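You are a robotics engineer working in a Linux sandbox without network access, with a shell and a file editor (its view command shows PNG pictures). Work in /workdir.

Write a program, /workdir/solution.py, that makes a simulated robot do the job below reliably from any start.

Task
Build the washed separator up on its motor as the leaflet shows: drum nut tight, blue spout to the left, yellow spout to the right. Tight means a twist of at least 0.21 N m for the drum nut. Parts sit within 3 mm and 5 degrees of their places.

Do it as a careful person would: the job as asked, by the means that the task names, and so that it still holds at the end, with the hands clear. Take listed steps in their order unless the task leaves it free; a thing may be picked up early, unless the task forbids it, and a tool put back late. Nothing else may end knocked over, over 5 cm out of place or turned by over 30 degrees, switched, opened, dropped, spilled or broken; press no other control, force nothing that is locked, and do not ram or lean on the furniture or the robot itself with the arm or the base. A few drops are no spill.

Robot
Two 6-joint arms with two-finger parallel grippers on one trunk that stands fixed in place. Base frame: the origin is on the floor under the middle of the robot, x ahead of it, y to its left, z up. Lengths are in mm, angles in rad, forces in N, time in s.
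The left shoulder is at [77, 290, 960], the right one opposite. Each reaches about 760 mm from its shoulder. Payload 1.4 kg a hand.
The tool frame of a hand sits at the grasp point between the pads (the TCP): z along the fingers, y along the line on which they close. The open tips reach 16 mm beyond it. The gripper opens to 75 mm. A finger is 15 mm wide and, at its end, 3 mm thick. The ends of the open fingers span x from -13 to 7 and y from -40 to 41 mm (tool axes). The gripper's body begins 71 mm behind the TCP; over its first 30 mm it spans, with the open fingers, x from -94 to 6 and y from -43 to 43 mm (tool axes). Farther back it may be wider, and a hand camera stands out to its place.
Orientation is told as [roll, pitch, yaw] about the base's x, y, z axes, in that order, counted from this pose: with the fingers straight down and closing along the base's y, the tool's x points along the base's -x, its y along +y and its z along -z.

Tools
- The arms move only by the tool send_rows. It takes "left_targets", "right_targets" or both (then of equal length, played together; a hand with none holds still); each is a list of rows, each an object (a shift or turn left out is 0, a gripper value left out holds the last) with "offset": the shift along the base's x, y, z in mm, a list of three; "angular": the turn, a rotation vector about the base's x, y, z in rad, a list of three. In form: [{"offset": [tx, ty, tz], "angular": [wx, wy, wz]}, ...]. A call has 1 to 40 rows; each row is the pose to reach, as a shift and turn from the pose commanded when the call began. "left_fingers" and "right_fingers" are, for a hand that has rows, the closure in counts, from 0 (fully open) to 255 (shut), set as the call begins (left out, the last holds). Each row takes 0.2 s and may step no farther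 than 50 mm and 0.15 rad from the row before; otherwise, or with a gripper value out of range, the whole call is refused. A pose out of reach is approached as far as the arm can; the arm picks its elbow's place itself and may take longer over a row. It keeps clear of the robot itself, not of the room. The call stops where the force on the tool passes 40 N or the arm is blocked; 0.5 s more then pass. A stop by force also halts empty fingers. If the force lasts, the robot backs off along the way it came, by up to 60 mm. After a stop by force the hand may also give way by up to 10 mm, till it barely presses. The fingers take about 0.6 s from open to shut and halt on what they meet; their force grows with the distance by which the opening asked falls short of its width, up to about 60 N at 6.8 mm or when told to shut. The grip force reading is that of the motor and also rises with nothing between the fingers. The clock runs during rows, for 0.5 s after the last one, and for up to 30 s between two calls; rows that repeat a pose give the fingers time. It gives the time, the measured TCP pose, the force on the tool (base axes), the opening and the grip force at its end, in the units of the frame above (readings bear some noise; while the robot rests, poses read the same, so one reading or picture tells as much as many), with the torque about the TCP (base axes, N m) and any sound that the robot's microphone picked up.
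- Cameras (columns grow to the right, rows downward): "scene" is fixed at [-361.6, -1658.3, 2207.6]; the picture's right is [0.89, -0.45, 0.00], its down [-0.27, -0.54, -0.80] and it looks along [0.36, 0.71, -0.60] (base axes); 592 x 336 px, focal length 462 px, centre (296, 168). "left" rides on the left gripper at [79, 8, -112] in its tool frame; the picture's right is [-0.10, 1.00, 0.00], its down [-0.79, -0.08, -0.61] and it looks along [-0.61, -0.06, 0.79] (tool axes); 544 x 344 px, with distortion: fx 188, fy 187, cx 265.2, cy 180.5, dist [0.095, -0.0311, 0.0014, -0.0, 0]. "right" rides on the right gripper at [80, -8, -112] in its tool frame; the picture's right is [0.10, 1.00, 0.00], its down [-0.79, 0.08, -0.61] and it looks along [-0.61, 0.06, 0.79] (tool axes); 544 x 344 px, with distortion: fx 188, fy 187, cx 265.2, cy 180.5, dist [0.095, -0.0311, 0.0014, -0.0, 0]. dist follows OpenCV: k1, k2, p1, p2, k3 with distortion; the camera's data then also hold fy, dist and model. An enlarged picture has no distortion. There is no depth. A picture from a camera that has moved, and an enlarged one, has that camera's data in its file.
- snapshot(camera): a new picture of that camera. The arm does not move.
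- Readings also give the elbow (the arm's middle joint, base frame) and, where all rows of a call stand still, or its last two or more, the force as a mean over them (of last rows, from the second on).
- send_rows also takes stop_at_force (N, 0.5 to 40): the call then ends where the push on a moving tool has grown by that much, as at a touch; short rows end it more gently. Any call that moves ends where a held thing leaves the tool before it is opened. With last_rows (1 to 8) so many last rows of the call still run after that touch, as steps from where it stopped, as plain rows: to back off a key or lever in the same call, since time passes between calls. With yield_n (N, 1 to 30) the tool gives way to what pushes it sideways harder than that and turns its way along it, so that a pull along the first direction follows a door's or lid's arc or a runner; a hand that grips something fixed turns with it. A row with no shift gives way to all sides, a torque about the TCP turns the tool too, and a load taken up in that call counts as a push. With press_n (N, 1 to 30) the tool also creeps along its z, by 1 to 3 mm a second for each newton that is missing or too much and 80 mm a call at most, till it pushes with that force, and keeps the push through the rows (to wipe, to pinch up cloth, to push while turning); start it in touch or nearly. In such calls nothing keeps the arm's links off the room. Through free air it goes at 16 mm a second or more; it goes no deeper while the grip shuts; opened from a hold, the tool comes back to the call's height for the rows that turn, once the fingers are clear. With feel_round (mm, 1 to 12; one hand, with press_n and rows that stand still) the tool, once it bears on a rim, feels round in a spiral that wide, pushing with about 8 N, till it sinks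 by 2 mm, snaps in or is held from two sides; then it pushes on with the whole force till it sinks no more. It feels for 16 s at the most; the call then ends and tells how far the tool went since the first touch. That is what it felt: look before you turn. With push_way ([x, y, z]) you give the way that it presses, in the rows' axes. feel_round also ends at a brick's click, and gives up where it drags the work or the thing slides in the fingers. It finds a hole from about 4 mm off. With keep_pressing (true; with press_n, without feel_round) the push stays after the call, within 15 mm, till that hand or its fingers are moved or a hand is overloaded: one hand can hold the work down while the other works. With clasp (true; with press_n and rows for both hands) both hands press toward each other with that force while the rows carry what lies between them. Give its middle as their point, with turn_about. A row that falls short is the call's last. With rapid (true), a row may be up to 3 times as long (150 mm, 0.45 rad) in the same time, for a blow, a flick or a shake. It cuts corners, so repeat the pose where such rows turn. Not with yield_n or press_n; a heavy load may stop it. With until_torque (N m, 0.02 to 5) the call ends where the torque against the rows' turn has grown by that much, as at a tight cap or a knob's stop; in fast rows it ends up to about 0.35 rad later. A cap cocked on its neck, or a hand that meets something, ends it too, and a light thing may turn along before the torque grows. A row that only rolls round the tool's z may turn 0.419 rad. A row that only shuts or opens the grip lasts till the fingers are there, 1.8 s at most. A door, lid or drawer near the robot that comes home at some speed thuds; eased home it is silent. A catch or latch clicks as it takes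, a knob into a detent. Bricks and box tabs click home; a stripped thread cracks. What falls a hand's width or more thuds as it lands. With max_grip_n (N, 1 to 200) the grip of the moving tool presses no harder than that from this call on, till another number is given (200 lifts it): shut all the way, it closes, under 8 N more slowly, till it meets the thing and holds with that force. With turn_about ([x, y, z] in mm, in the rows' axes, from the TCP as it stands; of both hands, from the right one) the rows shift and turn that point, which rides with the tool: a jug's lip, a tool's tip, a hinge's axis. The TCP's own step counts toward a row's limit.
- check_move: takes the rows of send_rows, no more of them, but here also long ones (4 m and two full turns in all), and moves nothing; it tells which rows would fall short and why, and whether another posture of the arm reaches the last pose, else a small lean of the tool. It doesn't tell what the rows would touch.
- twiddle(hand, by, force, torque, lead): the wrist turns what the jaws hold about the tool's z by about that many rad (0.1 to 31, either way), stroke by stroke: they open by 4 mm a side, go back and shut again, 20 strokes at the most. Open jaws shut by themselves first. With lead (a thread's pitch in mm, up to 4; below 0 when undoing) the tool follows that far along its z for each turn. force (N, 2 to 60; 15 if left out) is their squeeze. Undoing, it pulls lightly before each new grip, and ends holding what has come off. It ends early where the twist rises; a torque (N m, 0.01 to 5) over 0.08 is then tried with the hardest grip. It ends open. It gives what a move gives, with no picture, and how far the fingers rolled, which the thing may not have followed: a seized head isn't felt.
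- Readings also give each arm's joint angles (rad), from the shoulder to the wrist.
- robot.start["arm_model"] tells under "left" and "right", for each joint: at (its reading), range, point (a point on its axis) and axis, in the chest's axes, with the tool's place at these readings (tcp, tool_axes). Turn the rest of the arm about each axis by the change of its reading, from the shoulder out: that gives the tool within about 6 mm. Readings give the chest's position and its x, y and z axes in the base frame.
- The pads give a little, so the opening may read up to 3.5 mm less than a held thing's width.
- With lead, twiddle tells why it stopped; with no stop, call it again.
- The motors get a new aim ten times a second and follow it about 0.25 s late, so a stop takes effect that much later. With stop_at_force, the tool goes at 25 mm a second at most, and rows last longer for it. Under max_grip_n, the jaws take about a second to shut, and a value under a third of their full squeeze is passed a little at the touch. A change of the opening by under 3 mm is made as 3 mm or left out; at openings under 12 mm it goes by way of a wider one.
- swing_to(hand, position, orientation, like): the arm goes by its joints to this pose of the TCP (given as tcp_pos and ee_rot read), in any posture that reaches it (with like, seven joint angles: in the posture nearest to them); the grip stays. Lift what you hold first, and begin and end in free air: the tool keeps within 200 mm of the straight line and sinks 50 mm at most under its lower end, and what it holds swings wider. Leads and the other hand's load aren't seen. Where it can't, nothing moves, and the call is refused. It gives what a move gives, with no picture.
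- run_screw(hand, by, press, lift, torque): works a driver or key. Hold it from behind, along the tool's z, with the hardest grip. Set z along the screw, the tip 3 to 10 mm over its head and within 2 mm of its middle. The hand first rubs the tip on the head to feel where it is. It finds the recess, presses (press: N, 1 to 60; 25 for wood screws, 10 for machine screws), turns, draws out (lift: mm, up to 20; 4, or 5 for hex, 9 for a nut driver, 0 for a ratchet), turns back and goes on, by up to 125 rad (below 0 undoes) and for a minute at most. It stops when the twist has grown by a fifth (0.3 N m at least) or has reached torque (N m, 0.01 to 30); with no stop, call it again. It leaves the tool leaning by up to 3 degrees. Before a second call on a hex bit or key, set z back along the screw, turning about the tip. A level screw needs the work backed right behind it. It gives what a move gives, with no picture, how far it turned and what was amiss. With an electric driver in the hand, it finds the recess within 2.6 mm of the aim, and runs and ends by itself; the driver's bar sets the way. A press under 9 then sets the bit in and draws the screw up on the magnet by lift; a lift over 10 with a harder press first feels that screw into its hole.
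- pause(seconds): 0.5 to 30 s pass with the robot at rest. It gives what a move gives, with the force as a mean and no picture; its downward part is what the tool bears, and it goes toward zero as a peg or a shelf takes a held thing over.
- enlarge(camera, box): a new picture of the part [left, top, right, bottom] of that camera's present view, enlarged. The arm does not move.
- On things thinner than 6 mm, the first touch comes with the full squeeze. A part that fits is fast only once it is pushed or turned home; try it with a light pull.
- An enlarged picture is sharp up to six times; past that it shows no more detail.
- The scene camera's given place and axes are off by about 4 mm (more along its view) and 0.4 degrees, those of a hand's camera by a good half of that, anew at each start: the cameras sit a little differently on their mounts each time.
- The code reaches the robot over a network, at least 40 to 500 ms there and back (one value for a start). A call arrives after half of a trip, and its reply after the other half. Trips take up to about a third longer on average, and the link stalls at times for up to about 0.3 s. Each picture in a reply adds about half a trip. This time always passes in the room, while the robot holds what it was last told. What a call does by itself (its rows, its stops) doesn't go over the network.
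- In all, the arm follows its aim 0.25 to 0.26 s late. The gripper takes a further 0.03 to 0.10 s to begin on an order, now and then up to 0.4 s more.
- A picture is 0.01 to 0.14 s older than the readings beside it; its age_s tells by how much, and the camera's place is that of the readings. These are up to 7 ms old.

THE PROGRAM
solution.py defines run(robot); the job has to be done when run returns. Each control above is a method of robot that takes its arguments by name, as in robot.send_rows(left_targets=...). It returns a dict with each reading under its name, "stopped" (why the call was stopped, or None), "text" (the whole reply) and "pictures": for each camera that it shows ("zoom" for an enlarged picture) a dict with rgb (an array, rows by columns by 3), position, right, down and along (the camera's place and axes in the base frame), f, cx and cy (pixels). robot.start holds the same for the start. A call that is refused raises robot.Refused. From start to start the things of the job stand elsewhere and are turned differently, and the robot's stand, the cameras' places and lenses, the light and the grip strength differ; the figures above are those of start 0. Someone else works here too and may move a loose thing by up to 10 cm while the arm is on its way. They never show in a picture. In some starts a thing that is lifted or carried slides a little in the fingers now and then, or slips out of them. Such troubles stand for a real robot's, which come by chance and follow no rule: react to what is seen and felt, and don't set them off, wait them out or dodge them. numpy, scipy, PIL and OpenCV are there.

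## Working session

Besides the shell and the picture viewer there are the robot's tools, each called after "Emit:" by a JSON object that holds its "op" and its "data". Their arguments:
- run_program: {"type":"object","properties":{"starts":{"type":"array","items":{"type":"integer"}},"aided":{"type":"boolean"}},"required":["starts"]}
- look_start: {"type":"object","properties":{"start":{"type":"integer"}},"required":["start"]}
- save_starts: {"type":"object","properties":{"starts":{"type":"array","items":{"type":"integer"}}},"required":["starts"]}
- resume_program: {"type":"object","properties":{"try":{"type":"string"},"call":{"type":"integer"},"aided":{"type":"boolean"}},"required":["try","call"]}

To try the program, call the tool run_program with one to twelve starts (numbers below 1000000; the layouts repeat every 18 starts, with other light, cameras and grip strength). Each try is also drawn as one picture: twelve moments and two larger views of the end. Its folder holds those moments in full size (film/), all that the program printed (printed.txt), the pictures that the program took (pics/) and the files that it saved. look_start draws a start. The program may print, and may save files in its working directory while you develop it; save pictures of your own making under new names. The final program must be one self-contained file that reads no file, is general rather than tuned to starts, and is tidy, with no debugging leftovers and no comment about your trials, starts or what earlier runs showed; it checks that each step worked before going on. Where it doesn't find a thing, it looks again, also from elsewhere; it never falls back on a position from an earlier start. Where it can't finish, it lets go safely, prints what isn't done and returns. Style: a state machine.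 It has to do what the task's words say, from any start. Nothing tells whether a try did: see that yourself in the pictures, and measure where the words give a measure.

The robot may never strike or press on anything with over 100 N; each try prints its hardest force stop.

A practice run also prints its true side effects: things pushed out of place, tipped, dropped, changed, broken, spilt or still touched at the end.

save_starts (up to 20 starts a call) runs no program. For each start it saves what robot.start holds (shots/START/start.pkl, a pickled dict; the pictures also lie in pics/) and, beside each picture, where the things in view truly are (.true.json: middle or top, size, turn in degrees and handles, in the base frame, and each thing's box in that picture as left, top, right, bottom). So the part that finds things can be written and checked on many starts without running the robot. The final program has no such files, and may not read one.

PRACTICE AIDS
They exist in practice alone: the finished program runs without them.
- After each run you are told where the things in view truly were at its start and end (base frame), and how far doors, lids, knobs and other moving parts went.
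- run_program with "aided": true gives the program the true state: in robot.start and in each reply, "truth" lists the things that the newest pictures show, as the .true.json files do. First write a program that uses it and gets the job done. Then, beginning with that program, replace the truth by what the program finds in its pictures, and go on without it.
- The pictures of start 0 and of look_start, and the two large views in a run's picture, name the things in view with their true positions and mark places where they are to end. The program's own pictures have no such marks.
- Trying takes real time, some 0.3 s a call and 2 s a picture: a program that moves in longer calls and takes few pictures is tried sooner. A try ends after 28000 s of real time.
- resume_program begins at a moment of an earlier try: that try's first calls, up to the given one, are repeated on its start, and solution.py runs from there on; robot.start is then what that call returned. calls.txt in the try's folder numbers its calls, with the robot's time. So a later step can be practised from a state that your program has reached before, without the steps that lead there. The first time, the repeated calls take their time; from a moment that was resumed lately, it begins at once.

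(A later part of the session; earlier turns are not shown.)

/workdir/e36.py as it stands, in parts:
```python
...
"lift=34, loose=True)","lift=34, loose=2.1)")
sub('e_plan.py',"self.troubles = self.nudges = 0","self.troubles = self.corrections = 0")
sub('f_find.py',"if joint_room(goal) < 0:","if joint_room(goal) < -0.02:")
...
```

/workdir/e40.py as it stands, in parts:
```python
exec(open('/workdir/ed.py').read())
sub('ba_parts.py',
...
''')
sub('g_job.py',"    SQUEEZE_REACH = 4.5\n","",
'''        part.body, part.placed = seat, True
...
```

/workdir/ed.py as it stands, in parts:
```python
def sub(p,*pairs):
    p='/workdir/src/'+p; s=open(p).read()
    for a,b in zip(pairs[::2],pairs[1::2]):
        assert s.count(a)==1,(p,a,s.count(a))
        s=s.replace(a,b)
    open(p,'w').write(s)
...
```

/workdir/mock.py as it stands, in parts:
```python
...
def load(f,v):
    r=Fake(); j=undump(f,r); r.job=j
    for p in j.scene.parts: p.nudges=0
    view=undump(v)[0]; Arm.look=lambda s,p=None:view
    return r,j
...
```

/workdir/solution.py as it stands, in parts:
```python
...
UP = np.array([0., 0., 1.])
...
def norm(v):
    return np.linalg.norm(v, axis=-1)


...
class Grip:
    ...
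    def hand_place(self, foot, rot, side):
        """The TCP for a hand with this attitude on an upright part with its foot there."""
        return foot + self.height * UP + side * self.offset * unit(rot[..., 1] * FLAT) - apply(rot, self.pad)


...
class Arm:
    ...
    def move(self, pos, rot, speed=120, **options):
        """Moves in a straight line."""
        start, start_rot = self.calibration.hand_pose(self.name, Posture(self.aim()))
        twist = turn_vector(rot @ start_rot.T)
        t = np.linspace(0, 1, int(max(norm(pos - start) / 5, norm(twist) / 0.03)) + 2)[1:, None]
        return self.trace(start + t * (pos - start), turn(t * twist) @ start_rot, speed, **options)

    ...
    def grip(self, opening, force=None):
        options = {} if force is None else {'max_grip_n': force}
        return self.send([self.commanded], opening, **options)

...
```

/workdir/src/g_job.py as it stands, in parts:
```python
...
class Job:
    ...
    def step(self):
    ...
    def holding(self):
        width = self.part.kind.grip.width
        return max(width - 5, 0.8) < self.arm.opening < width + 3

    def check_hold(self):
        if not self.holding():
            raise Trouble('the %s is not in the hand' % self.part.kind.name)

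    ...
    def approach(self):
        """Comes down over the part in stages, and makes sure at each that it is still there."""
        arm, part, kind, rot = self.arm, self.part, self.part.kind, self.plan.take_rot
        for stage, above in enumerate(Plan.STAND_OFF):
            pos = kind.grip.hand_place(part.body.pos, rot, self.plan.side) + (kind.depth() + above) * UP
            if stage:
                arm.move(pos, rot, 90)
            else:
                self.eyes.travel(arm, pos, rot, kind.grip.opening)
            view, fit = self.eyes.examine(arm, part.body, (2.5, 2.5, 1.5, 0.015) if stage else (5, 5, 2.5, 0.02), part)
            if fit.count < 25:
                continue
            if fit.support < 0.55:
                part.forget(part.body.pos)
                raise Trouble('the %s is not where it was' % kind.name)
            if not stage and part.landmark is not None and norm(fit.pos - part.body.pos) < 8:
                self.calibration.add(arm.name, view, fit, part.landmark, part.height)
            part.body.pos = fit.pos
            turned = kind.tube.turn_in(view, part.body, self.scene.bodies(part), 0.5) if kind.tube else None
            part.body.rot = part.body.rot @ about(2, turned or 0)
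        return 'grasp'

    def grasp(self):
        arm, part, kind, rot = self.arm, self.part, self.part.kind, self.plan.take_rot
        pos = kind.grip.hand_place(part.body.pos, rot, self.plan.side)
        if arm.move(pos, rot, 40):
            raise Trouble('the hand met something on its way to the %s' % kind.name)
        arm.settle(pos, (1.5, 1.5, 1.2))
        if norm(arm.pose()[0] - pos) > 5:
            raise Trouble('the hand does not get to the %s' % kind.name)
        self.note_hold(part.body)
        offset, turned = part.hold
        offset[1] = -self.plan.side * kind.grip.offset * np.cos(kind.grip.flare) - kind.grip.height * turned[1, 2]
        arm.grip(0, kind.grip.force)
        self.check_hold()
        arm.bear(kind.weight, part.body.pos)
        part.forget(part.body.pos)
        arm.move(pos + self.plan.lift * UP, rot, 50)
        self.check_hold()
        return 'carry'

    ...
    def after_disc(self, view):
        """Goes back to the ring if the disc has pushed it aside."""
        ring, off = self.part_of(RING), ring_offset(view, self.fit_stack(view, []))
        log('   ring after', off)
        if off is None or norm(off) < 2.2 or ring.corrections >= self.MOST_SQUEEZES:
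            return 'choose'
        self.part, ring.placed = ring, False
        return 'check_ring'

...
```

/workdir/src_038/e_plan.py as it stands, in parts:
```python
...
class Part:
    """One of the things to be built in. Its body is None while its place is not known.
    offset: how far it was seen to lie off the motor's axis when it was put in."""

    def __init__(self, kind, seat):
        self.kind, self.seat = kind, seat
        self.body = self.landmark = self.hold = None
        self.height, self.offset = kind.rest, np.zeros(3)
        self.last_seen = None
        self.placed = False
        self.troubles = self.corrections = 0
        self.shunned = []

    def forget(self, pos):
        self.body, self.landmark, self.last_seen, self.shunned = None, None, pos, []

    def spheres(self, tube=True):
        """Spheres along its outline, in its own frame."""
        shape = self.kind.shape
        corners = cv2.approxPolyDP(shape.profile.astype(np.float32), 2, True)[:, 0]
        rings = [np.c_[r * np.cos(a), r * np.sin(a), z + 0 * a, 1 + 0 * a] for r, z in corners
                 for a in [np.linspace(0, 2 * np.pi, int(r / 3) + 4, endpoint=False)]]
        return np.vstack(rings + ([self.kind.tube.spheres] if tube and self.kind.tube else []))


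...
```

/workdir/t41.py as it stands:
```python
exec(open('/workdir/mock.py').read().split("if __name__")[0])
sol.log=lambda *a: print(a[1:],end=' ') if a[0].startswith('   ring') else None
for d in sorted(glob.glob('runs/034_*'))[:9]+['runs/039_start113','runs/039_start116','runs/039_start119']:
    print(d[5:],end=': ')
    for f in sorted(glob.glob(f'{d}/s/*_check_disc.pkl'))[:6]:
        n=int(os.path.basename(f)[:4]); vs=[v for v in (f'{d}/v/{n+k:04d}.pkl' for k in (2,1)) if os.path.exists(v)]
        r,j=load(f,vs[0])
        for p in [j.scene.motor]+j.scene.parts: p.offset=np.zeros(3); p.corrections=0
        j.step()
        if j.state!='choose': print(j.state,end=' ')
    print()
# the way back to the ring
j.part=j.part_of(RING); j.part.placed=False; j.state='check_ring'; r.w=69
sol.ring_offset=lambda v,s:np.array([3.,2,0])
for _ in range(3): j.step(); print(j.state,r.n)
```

```bash
cd /workdir; python3 - <<'E'
L=[l.split() for l in open('runs/038_start119/calls.txt')]
p=0
for l in L[118:200]:
    t=float(l[1]); print(f"{l[0]}:{l[3][:4]}{t-p:.1f}",end=' '); p=t
E
echo; grep -E "plan cone|== (grasp|carry) cone|held cone" runs/039_start119/log.txt | cut -c1-130 | head -24; grep -n -B8 "TROUBLE the blue" runs/039_start122/log.txt | grep -v "   T " | cut -c1-230
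```

```text
119:send190.5 120:send2.5 121:enla0.4 122:send5.5 123:send4.4 124:enla0.3 125:send2.7 126:enla0.4 127:send1.9 128:send1.2 129:send1.4 130:send1.3 131:send1.3 132:send1.7 133:send2.1 134:send1.5 135:send1.1 136:send3.1 137:enla0.4 138:send3.2 139:enla0.4 140:send2.5 141:enla0.3 142:send3.9 143:enla0.4 144:send1.9 145:enla0.4 146:send2.4 147:send1.4 148:send1.3 149:send1.3 150:send1.9 151:send2.1 152:send3.3 153:enla0.3 154:send2.1 155:send1.3 156:send1.7 157:send1.3 158:send1.3 159:send1.2 160:send1.9 161:send2.3 162:send1.3 163:send2.7 164:enla0.3 165:send4.8 166:send3.5 167:enla0.5 168:send2.0 169:enla0.4 170:send2.3 171:send1.3 172:send3.2 173:send1.6 174:send2.3 175:send3.6 176:snap0.3 177:enla1.1 178:send3.4 179:enla0.4 180:send1.9 181:enla0.4 182:send2.4 183:send2.0 184:send1.8 185:send1.3 186:send2.3 187:send3.0 188:snap0.3 189:enla1.2 190:enla0.6 191:send2.9 192:snap0.4 193:enla1.1 194:send3.9 195:snap0.4 196:enla1.1 197:enla0.7 198:send3.8 199:snap0.3 200:enla1.3 
[137 221s] plan cone disc right 0 (22, 44) (37, 44) 2.0 
[142 234s] == grasp cone disc believed [604.9 -60.3 749.3] true [603.0, -60.0, 758.0] z[750.0, 767.0] tilt 0 yaw -87.0
[145 240s] == carry cone disc believed [605.7 -60.3 781. ] true [604.0, -61.0, 789.0] z[781.0, 798.0] tilt 0 yaw -87.0
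[147 244s]    held cone disc 0.72 [ 0.75  0.5  -1.42] [-1.5  -0.64]
[157 260s] plan cone disc right 0 (-8, 44) (37, 44) 2.0 
[161 268s] == grasp cone disc believed [ 531.4 -329.1  748.8] true [531.0, -329.0, 758.0] z[750.0, 767.0] tilt 0 yaw -87.0
[166 278s] == carry cone disc believed [ 530.9 -328.5  778.9] true [530.0, -329.0, 788.0] z[780.0, 797.0] tilt 0 yaw -87.0
[168 282s]    held cone disc 0.7 [ 0.78  0.59 -0.46] [-1.12  0.58]
[178 299s] plan cone disc right 0 (15, 44) (37, 44) 2.0 
[183 306s] == grasp cone disc believed [ 609.5 -147.6  749.4] true [608.0, -148.0, 758.0] z[750.0, 767.0] tilt 0 yaw -87.0
[187 315s] == carry cone disc believed [ 607.  -147.8  776.1] true [606.0, -148.0, 785.0] z[777.0, 794.0] tilt 0 yaw -87.0
[189 318s]    held cone disc 0.68 [ 0.62  0.21 -0.33] [ 1.33 -1.33]
[197 331s] plan cone disc right 0 (0, 44) (37, 44) 2.0 
[201 339s] == grasp cone disc believed [ 526.2 -241.9  748.8] true [526.0, -241.0, 758.0] z[750.0, 767.0] tilt 0 yaw -87.0
[208 351s] == carry cone disc believed [ 523.6 -242.3  779.3] true [523.0, -243.0, 789.0] z[780.0, 798.0] tilt 0 yaw -87.0
[210 356s]    held cone disc 0.67 [ 1.1   0.16 -0.28] [-0.14  0.33]
[248 416s] plan cone disc left 0 (-53, 32) (-22, 32) 1.4 
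[254 430s] == grasp cone disc believed [515.4 -67.4 750.3] true [515.0, -66.0, 758.0] z[750.0, 767.0] tilt 0 yaw -87.0
[258 439s] == carry cone disc believed [513.9 -66.6 777.3] true [513.0, -65.0, 785.0] z[776.0, 794.0] tilt 1 yaw -86.0
[260 442s]    held cone disc 0.85 [-1.28  0.14  2.39] [ 0.24 -0.52]
[269 456s] plan cone disc left 0 (-38, 44) (-22, 44) 1.9 
[273 463s] == grasp cone disc believed [ 521.5 -154.6  748.7] true [520.0, -154.0, 758.0] z[750.0, 767.0] tilt 0 yaw -87.0
[277 471s] == carry cone disc believed [ 521.6 -152.7  776.5] true [518.0, -151.0, 784.0] z[773.0, 796.0] tilt 4 yaw -87.0
[279 475s]    held cone disc 0.73 [-0.83 -0.4  -1.05] [ 2.1  -2.39]
1021-[427 720s]   fit SKIM_SPOUT sup 1.00 col 0.62 n 376 at [373.2 316.7 730.7] d [ 0.2  0.3 -0.3] tilt [0.  0.1] sd [0.1  0.06 0.09]
1022-[427 720s] == grasp blue spout believed [373.2 316.7 730.7] true [375.0, 354.0, 747.0] z[730.0, 764.0] tilt 0 yaw 90.0
1023-[428 722s]     send_rows l 5  -> [356.1, 261.4, 769.2] F [-0.2, -1.3, 0.2] M [0.0, 0.03, -0.03] open 19.5 0.2   left joints allow a turn about the tool's z of: [1.92, -2.269]
1025-[429 723s]     send_rows l 1 {'max_grip_n': 60, 'left_fingers': 255} -> [356.0, 261.3, 768.7] F [0.9, -0.6, 0.6] M [0.01, -0.01, 0.0] open 5.7 52.3   left joints allow a turn about the tool's z of: [1.92, -2.269]
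1027-[430 725s]     send_rows l 5  -> [355.5, 261.1, 794.3] F [-0.7, -0.5, 0.5] M [-0.01, 0.01, 0.03] open 0.0 40.3  STOP stopped in row 5 (left hand): the held thing left the tool; the commanded pose is now the measured one left 
1029:[430 725s] TROUBLE the blue spout is not in the hand
```

```bash
cd /workdir; cat > e41.py <<'E'
exec(open('/workdir/ed.py').read())
sub('g_job.py',"norm(off) < 2.2 or","norm(off) < 2.4 or",
'''        pos = kind.grip.hand_place(part.body.pos, rot, self.plan.side)
        if arm.move(pos, rot, 40):''','''        pos = kind.grip.hand_place(part.body.pos - part.deeper * UP, rot, self.plan.side)
        if arm.move(pos, rot, 40):''',
'''        arm.grip(0, kind.grip.force)
        self.check_hold()
''','''        arm.grip(0, kind.grip.force)
        part.deeper = part.deeper if self.holding() else 2.0
        self.check_hold()
''')
sub('e_plan.py',"self.troubles = self.corrections = 0\n","self.troubles = self.corrections = self.deeper = 0\n",
'''when it was put in."""''','''when it was put in.
    deeper: how much lower the jaws take it after they have missed it."""''')
E
python3 e41.py && python3 build.py && rm -rf src_040 && cp -r src src_040 && cp solution.py final_040.py && python3 -m pyflakes solution.py 2>/dev/null | head; sed -i 's/p.corrections=0/p.corrections=p.deeper=0/' t41.py; cat > t42.py <<'E'
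exec(open('/workdir/mock.py').read().split("if __name__")[0])
f=sorted(glob.glob('runs/039_start113/s/*_grasp_disc.pkl'))[0]; n=int(os.path.basename(f)[:4])
r,j=load(f,f'runs/039_start113/v/{n:04d}.pkl'); r.w=30
for p in j.scene.parts: p.deeper=0
j.step(); print(j.state,j.part.deeper)
f=sorted(glob.glob('runs/039_start116/s/*_check_ring_ring.pkl'))[0]; n=int(os.path.basename(f)[:4])
r,j=load(f,f'runs/039_start116/v/{n+1:04d}.pkl'); r.w=69
for _ in range(3): j.step(); print(j.state)
E
python3 t42.py
```

```text
2299 lines; longest 126
Trouble in state grasp: the cone disc is not in the hand
TROUBLE the cone disc is not in the hand
recover 2.0
Traceback (most recent call last):
  File "/workdir/t42.py", line 7, in <module>
    r,j=load(f,f'runs/039_start116/v/{n+1:04d}.pkl'); r.w=69
        ~~~~^^^^^^^^^^^^^^^^^^^^^^^^^^^^^^^^^^^^^^^^
  File "<string>", line 24, in load
  File "<string>", line 36, in undump
  File "<string>", line 35, in persistent_load
KeyError: 'RING_OUTLINE'
```

```bash
cd /workdir && wc -l solution.py && cmp solution.py final_040.py && python3 -c "import ast;ast.parse(open('solution.py').read());print('ok')"
```

```text
2298 solution.py
ok
```

Emit:
{"op": "run_program", "data": {"starts": [124,125,126,127,128,129,130,131,132,133,134,135]}}

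```text
start 124: the program ran to its end; ended at 1103 s after 638 calls; force stops 0; side effects: none; picture: runs/040_start124/film.png
truly, at the start (base frame, mm): drum base middle [369.0, 185.0, 771.0], turned -94.0 degrees; rubber ring middle [570.0, -274.0, 752.0], turned -92.0 degrees; cone disc middle [490.0, -7.0, 758.0], turned -92.0 degrees; cone disc middle [487.0, -95.0, 758.0], turned -92.0 degrees; cone disc middle [485.0, -183.0, 758.0], turned -92.0 degrees; cone disc middle [482.0, -271.0, 758.0], turned -92.0 degrees; cone disc middle [578.0, -10.0, 758.0], turned -92.0 degrees; cone disc middle [575.0, -98.0, 758.0], turned -92.0 degrees; dividing disc middle [572.0, -186.0, 763.0], turned -92.0 degrees; drum cover middle [377.0, 92.0, 754.0], turned -9.0 degrees; skim milk spout middle [394.0, 351.0, 747.0], turned 81.0 degrees; cream spout middle [597.0, 291.0, 755.0], turned 161.0 degrees; float chamber middle [415.0, 653.0, 751.0], turned -105.0 degrees; float middle [357.0, -97.0, 741.0], turned -123.0 degrees; milk bowl middle [685.0, 589.0, 769.0], turned 59.0 degrees; milk plug middle [362.0, -188.0, 780.0], turned -64.0 degrees
truly, at the end (base frame, mm): skim milk spout middle [544.0, 188.0, 846.0], turned 90.0 degrees; cream spout middle [544.0, 110.0, 882.0], turned -88.0 degrees; float chamber middle [544.0, 149.0, 922.0], turned -164.0 degrees; milk bowl middle [544.0, 149.0, 974.0], turned 30.0 degrees; milk plug middle [543.0, 150.0, 985.0], turned -19.0 degrees; plug stand middle [362.0, -187.0, 742.0], turned -64.0 degrees
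Trouble in state check: the float is off the middle
Trouble in state check: the milk bowl is off the middle
The separator is built.

start 125: the program ran to its end; ended at 757 s after 389 calls; force stops 0; side effects: none; picture: runs/040_start125/film.png
truly, at the start (base frame, mm): drum base middle [314.0, 184.0, 771.0], turned 14.0 degrees; rubber ring middle [568.0, -247.0, 752.0], turned -87.0 degrees; cone disc middle [468.0, 13.0, 758.0], turned -87.0 degrees; cone disc middle [472.0, -75.0, 758.0], turned -87.0 degrees; cone disc middle [476.0, -163.0, 758.0], turned -87.0 degrees; cone disc middle [480.0, -251.0, 758.0], turned -87.0 degrees; cone disc middle [556.0, 17.0, 758.0], turned -87.0 degrees; cone disc middle [560.0, -71.0, 758.0], turned -87.0 degrees; dividing disc middle [564.0, -159.0, 763.0], turned -87.0 degrees; drum cover middle [348.0, 14.0, 754.0], turned 19.0 degrees; skim milk spout middle [367.0, 357.0, 747.0], turned 74.0 degrees; cream spout middle [622.0, 326.0, 755.0], turned -169.0 degrees; float chamber middle [327.0, 564.0, 751.0], turned 51.0 degrees; float middle [380.0, -351.0, 741.0], turned -155.0 degrees; milk bowl middle [643.0, 564.0, 769.0], turned 16.0 degrees; milk plug middle [352.0, -202.0, 780.0], turned -89.0 degrees
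truly, at the end (base frame, mm): drum base middle [495.0, 150.0, 858.0], turned 13.0 degrees; rubber ring middle [568.0, -247.0, 752.0], turned -87.0 degrees; cone disc middle [468.0, 13.0, 758.0], turned -87.0 degrees; cone disc middle [472.0, -75.0, 758.0], turned -87.0 degrees; cone disc middle [476.0, -163.0, 758.0], turned -87.0 degrees; cone disc middle [480.0, -251.0, 758.0], turned -87.0 degrees; cone disc middle [556.0, 17.0, 758.0], turned -87.0 degrees; cone disc middle [560.0, -71.0, 758.0], turned -87.0 degrees; dividing disc middle [564.0, -159.0, 763.0], turned -87.0 degrees; drum cover middle [348.0, 14.0, 754.0], turned 19.0 degrees; skim milk spout middle [367.0, 357.0, 747.0], turned 74.0 degrees; cream spout middle [622.0, 326.0, 755.0], turned -169.0 degrees; float chamber middle [327.0, 564.0, 751.0], turned 51.0 degrees; float middle [380.0, -351.0, 741.0], turned -155.0 degrees; milk bowl middle [643.0, 564.0, 769.0], turned 16.0 degrees; milk plug middle [352.0, -202.0, 780.0], turned -89.0 degrees
Trouble in state search: the rubber ring is not to be seen
Trouble in state search: the rubber ring is not to be seen
Trouble in state search: the rubber ring is not to be seen
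Trouble in state search: the rubber ring is not to be seen
Trouble in state search: the rubber ring is not to be seen
Trouble in state search: the rubber ring is not to be seen
Trouble in state search: the rubber ring is not to be seen
Trouble in state search: the rubber ring is not to be seen
Not done: rubber ring, cone disc, cone disc, cone disc, cone disc, cone disc, cone disc, dividing disc, drum cover, drum nut, blue spout, yellow spout, float chamber, float, milk bowl, milk plug.

start 126: the program ran to its end; ended at 1142 s after 685 calls; force stops 0; side effects: none; picture: runs/040_start126/film.png
truly, at the start (base frame, mm): drum base middle [345.0, 120.0, 771.0], turned -114.0 degrees; rubber ring middle [607.0, -365.0, 752.0], turned -89.0 degrees; cone disc middle [513.0, -103.0, 758.0], turned -89.0 degrees; cone disc middle [515.0, -191.0, 758.0], turned -89.0 degrees; cone disc middle [517.0, -278.0, 758.0], turned -89.0 degrees; cone disc middle [519.0, -366.0, 758.0], turned -89.0 degrees; cone disc middle [601.0, -101.0, 758.0], turned -89.0 degrees; cone disc middle [603.0, -189.0, 758.0], turned -89.0 degrees; dividing disc middle [605.0, -277.0, 763.0], turned -89.0 degrees; drum cover middle [339.0, -24.0, 754.0], turned -107.0 degrees; skim milk spout middle [423.0, 337.0, 747.0], turned 89.0 degrees; cream spout middle [741.0, 218.0, 755.0], turned 1.0 degrees; float chamber middle [345.0, 565.0, 751.0], turned 143.0 degrees; float middle [409.0, -380.0, 741.0], turned 45.0 degrees; milk bowl middle [618.0, 567.0, 769.0], turned 147.0 degrees; milk plug middle [399.0, -225.0, 780.0], turned -78.0 degrees
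truly, at the end (base frame, mm): skim milk spout middle [545.0, 139.0, 846.0], turned 91.0 degrees; cream spout middle [545.0, 61.0, 882.0], turned -89.0 degrees; float chamber middle [545.0, 100.0, 922.0], turned 101.0 degrees; milk bowl middle [544.0, 101.0, 974.0], turned 108.0 degrees; milk plug middle [545.0, 101.0, 985.0], turned -40.0 degrees; plug stand middle [399.0, -225.0, 742.0], turned -78.0 degrees
Trouble in state approach: the drum cover is not where it was
Trouble in state carry: the arm was stopped: stopped in row 6 (left hand): the held thing left the tool; the commanded pose is now the measured one
The separator is built.

start 127: the program ran to its end; ended at 1080 s after 696 calls; force stops 0; side effects: none; picture: runs/040_start127/film.png
truly, at the start (base frame, mm): drum base middle [398.0, 138.0, 771.0], turned 57.0 degrees; rubber ring middle [555.0, -309.0, 752.0], turned -97.0 degrees; cone disc middle [500.0, -36.0, 758.0], turned -97.0 degrees; cone disc middle [489.0, -123.0, 758.0], turned -97.0 degrees; cone disc middle [478.0, -211.0, 758.0], turned -97.0 degrees; cone disc middle [467.0, -298.0, 758.0], turned -97.0 degrees; cone disc middle [587.0, -47.0, 758.0], turned -97.0 degrees; cone disc middle [576.0, -134.0, 758.0], turned -97.0 degrees; dividing disc middle [565.0, -222.0, 763.0], turned -97.0 degrees; drum cover middle [358.0, 9.0, 754.0], turned -84.0 degrees; skim milk spout middle [348.0, 346.0, 747.0], turned 90.0 degrees; cream spout middle [713.0, 226.0, 755.0], turned 20.0 degrees; float chamber middle [413.0, 589.0, 751.0], turned -86.0 degrees; float middle [306.0, -112.0, 741.0], turned -142.0 degrees; milk bowl middle [609.0, 441.0, 769.0], turned 14.0 degrees; milk plug middle [355.0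, -266.0, 780.0], turned -112.0 degrees
truly, at the end (base frame, mm): drum base middle [545.0, 100.0, 858.0], turned 55.0 degrees; cone disc middle [544.0, 100.0, 848.0], turned -84.0 degrees; cone disc middle [545.0, 100.0, 851.0], turned -110.0 degrees; cone disc middle [545.0, 100.0, 845.0], turned -55.0 degrees; cone disc middle [545.0, 100.0, 860.0], turned -93.0 degrees; cone disc middle [545.0, 100.0, 854.0], turned -70.0 degrees; dividing disc middle [545.0, 100.0, 868.0], turned -71.0 degrees; drum cover middle [544.0, 100.0, 863.0], turned -61.0 degrees; skim milk spout middle [543.0, 139.0, 846.0], turned 92.0 degrees; cream spout middle [546.0, 61.0, 882.0], turned -89.0 degrees; float chamber middle [545.0, 101.0, 922.0], turned -146.0 degrees; float middle [545.0, 102.0, 922.0], turned -105.0 degrees; milk bowl middle [545.0, 100.0, 974.0], turned -55.0 degrees; milk plug middle [545.0, 100.0, 985.0], turned -74.0 degrees; plug stand middle [355.0, -265.0, 742.0], turned -112.0 degrees
Trouble in state insert: the cone disc does not go in
The separator is built.

start 128: the program ran to its end; ended at 971 s after 643 calls; force stops 0; side effects: none; picture: runs/040_start128/film.png
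truly, at the start (base frame, mm): drum base middle [380.0, 136.0, 771.0], turned 129.0 degrees; rubber ring middle [570.0, -333.0, 752.0], turned -95.0 degrees; cone disc middle [507.0, -62.0, 758.0], turned -95.0 degrees; cone disc middle [499.0, -149.0, 758.0], turned -95.0 degrees; cone disc middle [491.0, -237.0, 758.0], turned -95.0 degrees; cone disc middle [482.0, -324.0, 758.0], turned -95.0 degrees; cone disc middle [595.0, -70.0, 758.0], turned -95.0 degrees; cone disc middle [587.0, -158.0, 758.0], turned -95.0 degrees; dividing disc middle [578.0, -245.0, 763.0], turned -95.0 degrees; drum cover middle [348.0, -143.0, 754.0], turned -6.0 degrees; skim milk spout middle [408.0, 331.0, 747.0], turned 98.0 degrees; cream spout middle [687.0, 234.0, 755.0], turned -10.0 degrees; float chamber middle [477.0, 550.0, 751.0], turned 146.0 degrees; float middle [395.0, -411.0, 741.0], turned 101.0 degrees; milk bowl middle [662.0, 429.0, 769.0], turned 3.0 degrees; milk plug middle [326.0, -285.0, 780.0], turned -66.0 degrees
truly, at the end (base frame, mm): drum base middle [545.0, 99.0, 858.0], turned 134.0 degrees; rubber ring middle [545.0, 100.0, 837.0], turned -69.0 degrees; cone disc middle [545.0, 99.0, 854.0], turned -84.0 degrees; cone disc middle [545.0, 99.0, 860.0], turned -75.0 degrees; cone disc middle [544.0, 99.0, 851.0], turned -44.0 degrees; cone disc middle [545.0, 99.0, 857.0], turned -75.0 degrees; cone disc middle [544.0, 99.0, 845.0], turned -76.0 degrees; cone disc middle [545.0, 99.0, 848.0], turned -68.0 degrees; dividing disc middle [544.0, 99.0, 868.0], turned -69.0 degrees; drum cover middle [544.0, 99.0, 863.0], turned 27.0 degrees; skim milk spout middle [543.0, 139.0, 846.0], turned 92.0 degrees; cream spout middle [545.0, 61.0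, 882.0], turned -88.0 degrees; float middle [544.0, 99.0, 922.0], turned 109.0 degrees; milk bowl middle [545.0, 99.0, 974.0], turned -34.0 degrees; milk plug middle [546.0, 99.0, 985.0], turned -21.0 degrees; drum nut middle [545.0, 99.0, 893.0], turned 25.0 degrees
Trouble in state check: the float is off the middle
Trouble in state check: the milk plug is off the middle
The separator is built.

start 129: the program ran to its end; ended at 1015 s after 648 calls; force stops 0; side effects: none; picture: runs/040_start129/film.png
truly, at the start (base frame, mm): drum base middle [431.0, 150.0, 771.0], turned 164.0 degrees; rubber ring middle [590.0, -349.0, 752.0], turned -81.0 degrees; cone disc middle [463.0, -101.0, 758.0], turned -81.0 degrees; cone disc middle [477.0, -188.0, 758.0], turned -81.0 degrees; cone disc middle [490.0, -275.0, 758.0], turned -81.0 degrees; cone disc middle [503.0, -362.0, 758.0], turned -81.0 degrees; cone disc middle [550.0, -88.0, 758.0], turned -81.0 degrees; cone disc middle [564.0, -175.0, 758.0], turned -81.0 degrees; dividing disc middle [577.0, -262.0, 763.0], turned -81.0 degrees; drum cover middle [380.0, 34.0, 754.0], turned -64.0 degrees; skim milk spout middle [462.0, 285.0, 747.0], turned -2.0 degrees; cream spout middle [690.0, 302.0, 755.0], turned 4.0 degrees; float chamber middle [371.0, 526.0, 751.0], turned -49.0 degrees; float middle [332.0, -364.0, 741.0], turned 146.0 degrees; milk bowl middle [688.0, 488.0, 769.0], turned 105.0 degrees; milk plug middle [347.0, -245.0, 780.0], turned -94.0 degrees
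truly, at the end (base frame, mm): skim milk spout middle [545.0, 139.0, 846.0], turned 90.0 degrees; cream spout middle [545.0, 60.0, 882.0], turned -89.0 degrees; float chamber middle [544.0, 98.0, 922.0], turned -109.0 degrees; milk bowl middle [545.0, 99.0, 974.0], turned 70.0 degrees; milk plug middle [545.0, 99.0, 985.0], turned -57.0 degrees; plug stand middle [346.0, -243.0, 742.0], turned -94.0 degrees; drying board middle [527.0, -225.0, 750.0], turned -81.0 degrees
Trouble in state check: the milk bowl is off the middle
The separator is built.

start 130: the program ran to its end; ended at 1129 s after 657 calls; force stops 0; side effects: none; picture: runs/040_start130/film.png
truly, at the start (base frame, mm): drum base middle [396.0, -190.0, 771.0], turned -134.0 degrees; rubber ring middle [591.0, -606.0, 752.0], turned -95.0 degrees; cone disc middle [527.0, -335.0, 758.0], turned -95.0 degrees; cone disc middle [519.0, -422.0, 758.0], turned -95.0 degrees; cone disc middle [511.0, -510.0, 758.0], turned -95.0 degrees; cone disc middle [504.0, -597.0, 758.0], turned -95.0 degrees; cone disc middle [615.0, -342.0, 758.0], turned -95.0 degrees; cone disc middle [607.0, -430.0, 758.0], turned -95.0 degrees; dividing disc middle [599.0, -518.0, 763.0], turned -95.0 degrees; drum cover middle [360.0, -301.0, 754.0], turned 171.0 degrees; skim milk spout middle [376.0, 63.0, 747.0], turned 106.0 degrees; cream spout middle [587.0, -5.0, 755.0], turned 13.0 degrees; float chamber middle [454.0, 316.0, 751.0], turned -12.0 degrees; float middle [340.0, -683.0, 741.0], turned 143.0 degrees; milk bowl middle [644.0, 191.0, 769.0], turned -81.0 degrees; milk plug middle [404.0, -429.0, 780.0], turned -122.0 degrees
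truly, at the end (base frame, mm): skim milk spout middle [544.0, -161.0, 846.0], turned 90.0 degrees; cream spout middle [546.0, -238.0, 882.0], turned -88.0 degrees; float chamber middle [545.0, -198.0, 922.0], turned -87.0 degrees; milk bowl middle [545.0, -199.0, 974.0], turned 124.0 degrees; milk plug middle [545.0, -199.0, 985.0], turned -84.0 degrees; plug stand middle [403.0, -429.0, 742.0], turned -122.0 degrees; drying board middle [559.0, -470.0, 750.0], turned -95.0 degrees
Trouble in state check: the float is off the middle
The separator is built.

start 131: the program ran to its end; ended at 942 s after 551 calls; force stops 0; side effects: none; picture: runs/040_start131/film.png
truly, at the start (base frame, mm): drum base middle [331.0, 241.0, 771.0], turned -1.0 degrees; rubber ring middle [521.0, -214.0, 752.0], turned -92.0 degrees; cone disc middle [444.0, 53.0, 758.0], turned -92.0 degrees; cone disc middle [441.0, -35.0, 758.0], turned -92.0 degrees; cone disc middle [437.0, -123.0, 758.0], turned -92.0 degrees; cone disc middle [433.0, -211.0, 758.0], turned -92.0 degrees; cone disc middle [532.0, 49.0, 758.0], turned -92.0 degrees; cone disc middle [528.0, -38.0, 758.0], turned -92.0 degrees; dividing disc middle [525.0, -126.0, 763.0], turned -92.0 degrees; drum cover middle [208.0, 65.0, 754.0], turned -139.0 degrees; skim milk spout middle [313.0, 405.0, 747.0], turned 91.0 degrees; cream spout middle [504.0, 386.0, 755.0], turned -179.0 degrees; float chamber middle [317.0, 591.0, 751.0], turned 105.0 degrees; float middle [326.0, 25.0, 741.0], turned 101.0 degrees; milk bowl middle [565.0, 612.0, 769.0], turned -164.0 degrees; milk plug middle [339.0, -207.0, 780.0], turned -70.0 degrees
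truly, at the end (base frame, mm): drum base middle [445.0, 200.0, 858.0], turned -2.0 degrees; rubber ring middle [445.0, 200.0, 837.0], turned -54.0 degrees; cone disc middle [445.0, 200.0, 854.0], turned -78.0 degrees; cone disc middle [445.0, 200.0, 860.0], turned -63.0 degrees; cone disc middle [445.0, 200.0, 848.0], turned -63.0 degrees; cone disc middle [445.0, 201.0, 851.0], turned -40.0 degrees; cone disc middle [445.0, 201.0, 845.0], turned -86.0 degrees; cone disc middle [445.0, 200.0, 857.0], turned -71.0 degrees; dividing disc middle [445.0, 200.0, 868.0], turned -73.0 degrees; drum cover middle [444.0, 201.0, 863.0], turned 137.0 degrees; skim milk spout middle [444.0, 238.0, 846.0], turned 91.0 degrees; cream spout middle [446.0, 161.0, 882.0], turned -88.0 degrees; float chamber middle [446.0, 200.0, 922.0], turned 46.0 degrees; float middle [446.0, 200.0, 922.0], turned 131.0 degrees; milk bowl middle [446.0, 199.0, 974.0], turned 129.0 degrees; milk plug middle [447.0, 199.0, 985.0], turned -24.0 degrees
Trouble in state approach: the drum cover is not where it was
Trouble in state check: the yellow spout is off the middle
The separator is built.

start 132: the program ran to its end; ended at 952 s after 625 calls; force stops 0; side effects: none; picture: runs/040_start132/film.png
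truly, at the start (base frame, mm): drum base middle [374.0, 155.0, 771.0], turned 177.0 degrees; rubber ring middle [596.0, -327.0, 752.0], turned -91.0 degrees; cone disc middle [514.0, -61.0, 758.0], turned -91.0 degrees; cone disc middle [512.0, -149.0, 758.0], turned -91.0 degrees; cone disc middle [510.0, -237.0, 758.0], turned -91.0 degrees; cone disc middle [508.0, -325.0, 758.0], turned -91.0 degrees; cone disc middle [602.0, -63.0, 758.0], turned -91.0 degrees; cone disc middle [600.0, -151.0, 758.0], turned -91.0 degrees; dividing disc middle [598.0, -239.0, 763.0], turned -91.0 degrees; drum cover middle [344.0, 43.0, 754.0], turned -93.0 degrees; skim milk spout middle [352.0, 314.0, 747.0], turned 88.0 degrees; cream spout middle [579.0, 257.0, 755.0], turned -21.0 degrees; float chamber middle [353.0, 554.0, 751.0], turned 122.0 degrees; float middle [387.0, -146.0, 741.0], turned 109.0 degrees; milk bowl middle [673.0, 525.0, 769.0], turned 53.0 degrees; milk plug middle [369.0, -228.0, 780.0], turned -91.0 degrees
truly, at the end (base frame, mm): drum base middle [545.0, 100.0, 858.0], turned 173.0 degrees; rubber ring middle [545.0, 101.0, 837.0], turned -48.0 degrees; drum cover middle [546.0, 101.0, 863.0], turned -71.0 degrees; skim milk spout middle [545.0, 138.0, 846.0], turned 90.0 degrees; cream spout middle [546.0, 61.0, 882.0], turned -89.0 degrees; float chamber middle [545.0, 101.0, 922.0], turned 62.0 degrees; float middle [544.0, 101.0, 922.0], turned 139.0 degrees; milk bowl middle [544.0, 101.0, 974.0], turned 30.0 degrees; milk plug middle [544.0, 100.0, 985.0], turned -53.0 degrees; drum nut middle [545.0, 100.0, 893.0], turned -113.0 degrees; plug stand middle [368.0, -226.0, 742.0], turned -91.0 degrees
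Trouble in state grasp: the drum nut is not in the hand
The separator is built.

start 133: the program ran to its end; ended at 933 s after 624 calls; force stops 0; side effects: none; picture: runs/040_start133/film.png
truly, at the start (base frame, mm): drum base middle [413.0, 113.0, 771.0], turned 144.0 degrees; rubber ring middle [565.0, -309.0, 752.0], turned -87.0 degrees; cone disc middle [462.0, -50.0, 758.0], turned -87.0 degrees; cone disc middle [467.0, -138.0, 758.0], turned -87.0 degrees; cone disc middle [472.0, -226.0, 758.0], turned -87.0 degrees; cone disc middle [477.0, -314.0, 758.0], turned -87.0 degrees; cone disc middle [550.0, -45.0, 758.0], turned -87.0 degrees; cone disc middle [555.0, -133.0, 758.0], turned -87.0 degrees; dividing disc middle [560.0, -221.0, 763.0], turned -87.0 degrees; drum cover middle [347.0, 2.0, 754.0], turned -69.0 degrees; skim milk spout middle [377.0, 312.0, 747.0], turned 82.0 degrees; cream spout middle [638.0, 253.0, 755.0], turned -21.0 degrees; float chamber middle [364.0, 619.0, 751.0], turned 125.0 degrees; float middle [338.0, -312.0, 741.0], turned 31.0 degrees; milk bowl middle [563.0, 488.0, 769.0], turned -76.0 degrees; milk plug middle [347.0, -216.0, 780.0], turned -83.0 degrees
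truly, at the end (base frame, mm): skim milk spout middle [546.0, 139.0, 846.0], turned 90.0 degrees; cream spout middle [546.0, 60.0, 882.0], turned -90.0 degrees; float chamber middle [546.0, 99.0, 922.0], turned 58.0 degrees; milk bowl middle [545.0, 100.0, 974.0], turned -132.0 degrees; milk plug middle [545.0, 100.0, 985.0], turned -46.0 degrees; plug stand middle [346.0, -215.0, 742.0], turned -84.0 degrees
Trouble in state check: the blue spout is off the middle
Trouble in state carry: the milk bowl is not in the hand
Trouble in state release: a pose is out of reach
Trouble in state approach: the milk bowl is not where it was
The separator is built.

start 134: the program ran to its end; ended at 200 s after 156 calls; force stops 0; side effects: none; picture: runs/040_start134/film.png
truly, at the start (base frame, mm): drum base middle [366.0, 181.0, 771.0], turned 87.0 degrees; rubber ring middle [557.0, -294.0, 752.0], turned -92.0 degrees; cone disc middle [477.0, -28.0, 758.0], turned -92.0 degrees; cone disc middle [475.0, -116.0, 758.0], turned -92.0 degrees; cone disc middle [472.0, -204.0, 758.0], turned -92.0 degrees; cone disc middle [469.0, -291.0, 758.0], turned -92.0 degrees; cone disc middle [565.0, -30.0, 758.0], turned -92.0 degrees; cone disc middle [563.0, -118.0, 758.0], turned -92.0 degrees; dividing disc middle [560.0, -206.0, 763.0], turned -92.0 degrees; drum cover middle [362.0, 68.0, 754.0], turned -97.0 degrees; skim milk spout middle [384.0, 354.0, 747.0], turned 99.0 degrees; cream spout middle [582.0, 280.0, 755.0], turned 178.0 degrees; float chamber middle [427.0, 547.0, 751.0], turned -104.0 degrees; float middle [318.0, -317.0, 741.0], turned -157.0 degrees; milk bowl middle [646.0, 483.0, 769.0], turned 55.0 degrees; milk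 plug middle [354.0, -191.0, 780.0], turned -85.0 degrees
truly, at the end (base frame, mm): drum base middle [545.0, 150.0, 858.0], turned 96.0 degrees; rubber ring middle [545.0, 150.0, 837.0], turned -73.0 degrees; cone disc middle [477.0, -28.0, 758.0], turned -92.0 degrees; cone disc middle [475.0, -116.0, 758.0], turned -92.0 degrees; cone disc middle [472.0, -204.0, 758.0], turned -92.0 degrees; cone disc middle [469.0, -291.0, 758.0], turned -92.0 degrees; cone disc middle [565.0, -30.0, 758.0], turned -92.0 degrees; cone disc middle [563.0, -118.0, 758.0], turned -92.0 degrees; dividing disc middle [560.0, -206.0, 763.0], turned -92.0 degrees; drum cover middle [362.0, 68.0, 754.0], turned -97.0 degrees; skim milk spout middle [384.0, 354.0, 747.0], turned 99.0 degrees; cream spout middle [582.0, 280.0, 755.0], turned 178.0 degrees; float chamber middle [427.0, 547.0, 751.0], turned -104.0 degrees; float middle [318.0, -317.0, 741.0], turned -157.0 degrees; milk bowl middle [646.0, 483.0, 769.0], turned 55.0 degrees; milk plug middle [354.0, -191.0, 780.0], turned -85.0 degrees
Trouble in state approach: the cone disc is not where it was
Trouble in state choose: no grip on the cone disc is in reach
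Trouble in state choose: no grip on the cone disc is in reach
Trouble in state choose: no grip on the cone disc is in reach
Trouble in state choose: no grip on the cone disc is in reach
Trouble in state choose: no grip on the cone disc is in reach
Trouble in state choose: no grip on the cone disc is in reach
Trouble in state choose: no grip on the cone disc is in reach
Not done: cone disc, cone disc, cone disc, cone disc, cone disc, cone disc, dividing disc, drum cover, drum nut, blue spout, yellow spout, float chamber, float, milk bowl, milk plug.

start 135: the program ran to its end; ended at 1165 s after 653 calls; force stops 0; side effects: none; picture: runs/040_start135/film.png
truly, at the start (base frame, mm): drum base middle [378.0, -219.0, 771.0], turned 149.0 degrees; rubber ring middle [618.0, -507.0, 752.0], turned -84.0 degrees; cone disc middle [501.0, -255.0, 758.0], turned -84.0 degrees; cone disc middle [511.0, -342.0, 758.0], turned -84.0 degrees; cone disc middle [521.0, -430.0, 758.0], turned -84.0 degrees; cone disc middle [530.0, -517.0, 758.0], turned -84.0 degrees; cone disc middle [589.0, -245.0, 758.0], turned -84.0 degrees; cone disc middle [598.0, -332.0, 758.0], turned -84.0 degrees; dividing disc middle [608.0, -420.0, 763.0], turned -84.0 degrees; drum cover middle [350.0, -87.0, 754.0], turned -15.0 degrees; skim milk spout middle [428.0, 80.0, 747.0], turned 97.0 degrees; cream spout middle [666.0, 48.0, 755.0], turned -37.0 degrees; float chamber middle [348.0, 310.0, 751.0], turned -38.0 degrees; float middle [372.0, -617.0, 741.0], turned -68.0 degrees; milk bowl middle [640.0, 293.0, 769.0], turned 115.0 degrees; milk plug middle [346.0, -446.0, 780.0], turned -125.0 degrees
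truly, at the end (base frame, mm): drum base middle [545.0, -101.0, 858.0], turned 153.0 degrees; cone disc middle [545.0, -101.0, 851.0], turned -72.0 degrees; cone disc middle [546.0, -101.0, 848.0], turned -64.0 degrees; drum cover middle [546.0, -101.0, 863.0], turned -30.0 degrees; skim milk spout middle [547.0, -61.0, 846.0], turned 89.0 degrees; cream spout middle [545.0, -140.0, 882.0], turned -91.0 degrees; float chamber middle [545.0, -101.0, 922.0], turned -82.0 degrees; float middle [546.0, -100.0, 922.0], turned -1.0 degrees; milk bowl middle [545.0, -101.0, 974.0], turned 50.0 degrees; milk plug middle [546.0, -101.0, 985.0], turned -117.0 degrees; drum nut middle [545.0, -101.0, 893.0], turned -2.0 degrees; plug stand middle [346.0, -446.0, 742.0], turned -125.0 degrees; drying board middle [560.0, -381.0, 750.0], turned -84.0 degrees
Trouble in state check: the float is off the middle
Trouble in state check: the float is off the middle
The separator is built.
```

```bash
cd /workdir && ls runs/040_start125 runs/040_start134 && ls runs/040_start125/pics | head -60 && ls runs/040_start134/pics | tail -40 && cat runs/040_start134/printed.txt
```

```text
runs/040_start125:
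calls.txt
film
film.png
pics
printed.txt
solution.py

runs/040_start134:
calls.txt
film
film.png
pics
printed.txt
solution.py
000_left.json
000_left.png
000_right.json
000_right.png
000_scene.json
000_scene.png
004_left.json
004_left.png
005_zoom.json
005_zoom.png
009_right.json
009_right.png
010_zoom.json
010_zoom.png
013_right.json
013_right.png
014_zoom.json
014_zoom.png
017_zoom.json
017_zoom.png
019_zoom.json
019_zoom.png
022_zoom.json
022_zoom.png
024_zoom.json
024_zoom.png
028_zoom.json
028_zoom.png
031_zoom.json
031_zoom.png
033_zoom.json
033_zoom.png
036_zoom.json
036_zoom.png
040_right.json
040_right.png
041_zoom.json
041_zoom.png
042_zoom.json
042_zoom.png
043_zoom.json
043_zoom.png
044_zoom.json
044_zoom.png
045_zoom.json
045_zoom.png
046_zoom.json
046_zoom.png
048_zoom.json
048_zoom.png
049_zoom.json
049_zoom.png
050_zoom.json
050_zoom.png
051_zoom.json
051_zoom.png
052_zoom.json
052_zoom.png
053_zoom.json
053_zoom.png
093_right.json
093_right.png
097_left.json
097_left.png
098_zoom.json
098_zoom.png
100_zoom.json
100_zoom.png
102_zoom.json
102_zoom.png
109_zoom.json
109_zoom.png
122_zoom.json
122_zoom.png
126_zoom.json
126_zoom.png
128_zoom.json
128_zoom.png
129_zoom.json
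129_zoom.png
137_zoom.json
137_zoom.png
151_zoom.json
151_zoom.png
152_zoom.json
152_zoom.png
156_zoom.json
156_zoom.png
158_zoom.json
158_zoom.png
172_zoom.json
172_zoom.png
174_zoom.json
174_zoom.png
176_zoom.json
176_zoom.png
181_right.json
181_right.png
182_zoom.json
182_zoom.png
Trouble in state approach: the cone disc is not where it was
Trouble in state choose: no grip on the cone disc is in reach
Trouble in state choose: no grip on the cone disc is in reach
Trouble in state choose: no grip on the cone disc is in reach
Trouble in state choose: no grip on the cone disc is in reach
Trouble in state choose: no grip on the cone disc is in reach
Trouble in state choose: no grip on the cone disc is in reach
Trouble in state choose: no grip on the cone disc is in reach
Not done: cone disc, cone disc, cone disc, cone disc, cone disc, cone disc, dividing disc, drum cover, drum nut, blue spout, yellow spout, float chamber, float, milk bowl, milk plug.
```

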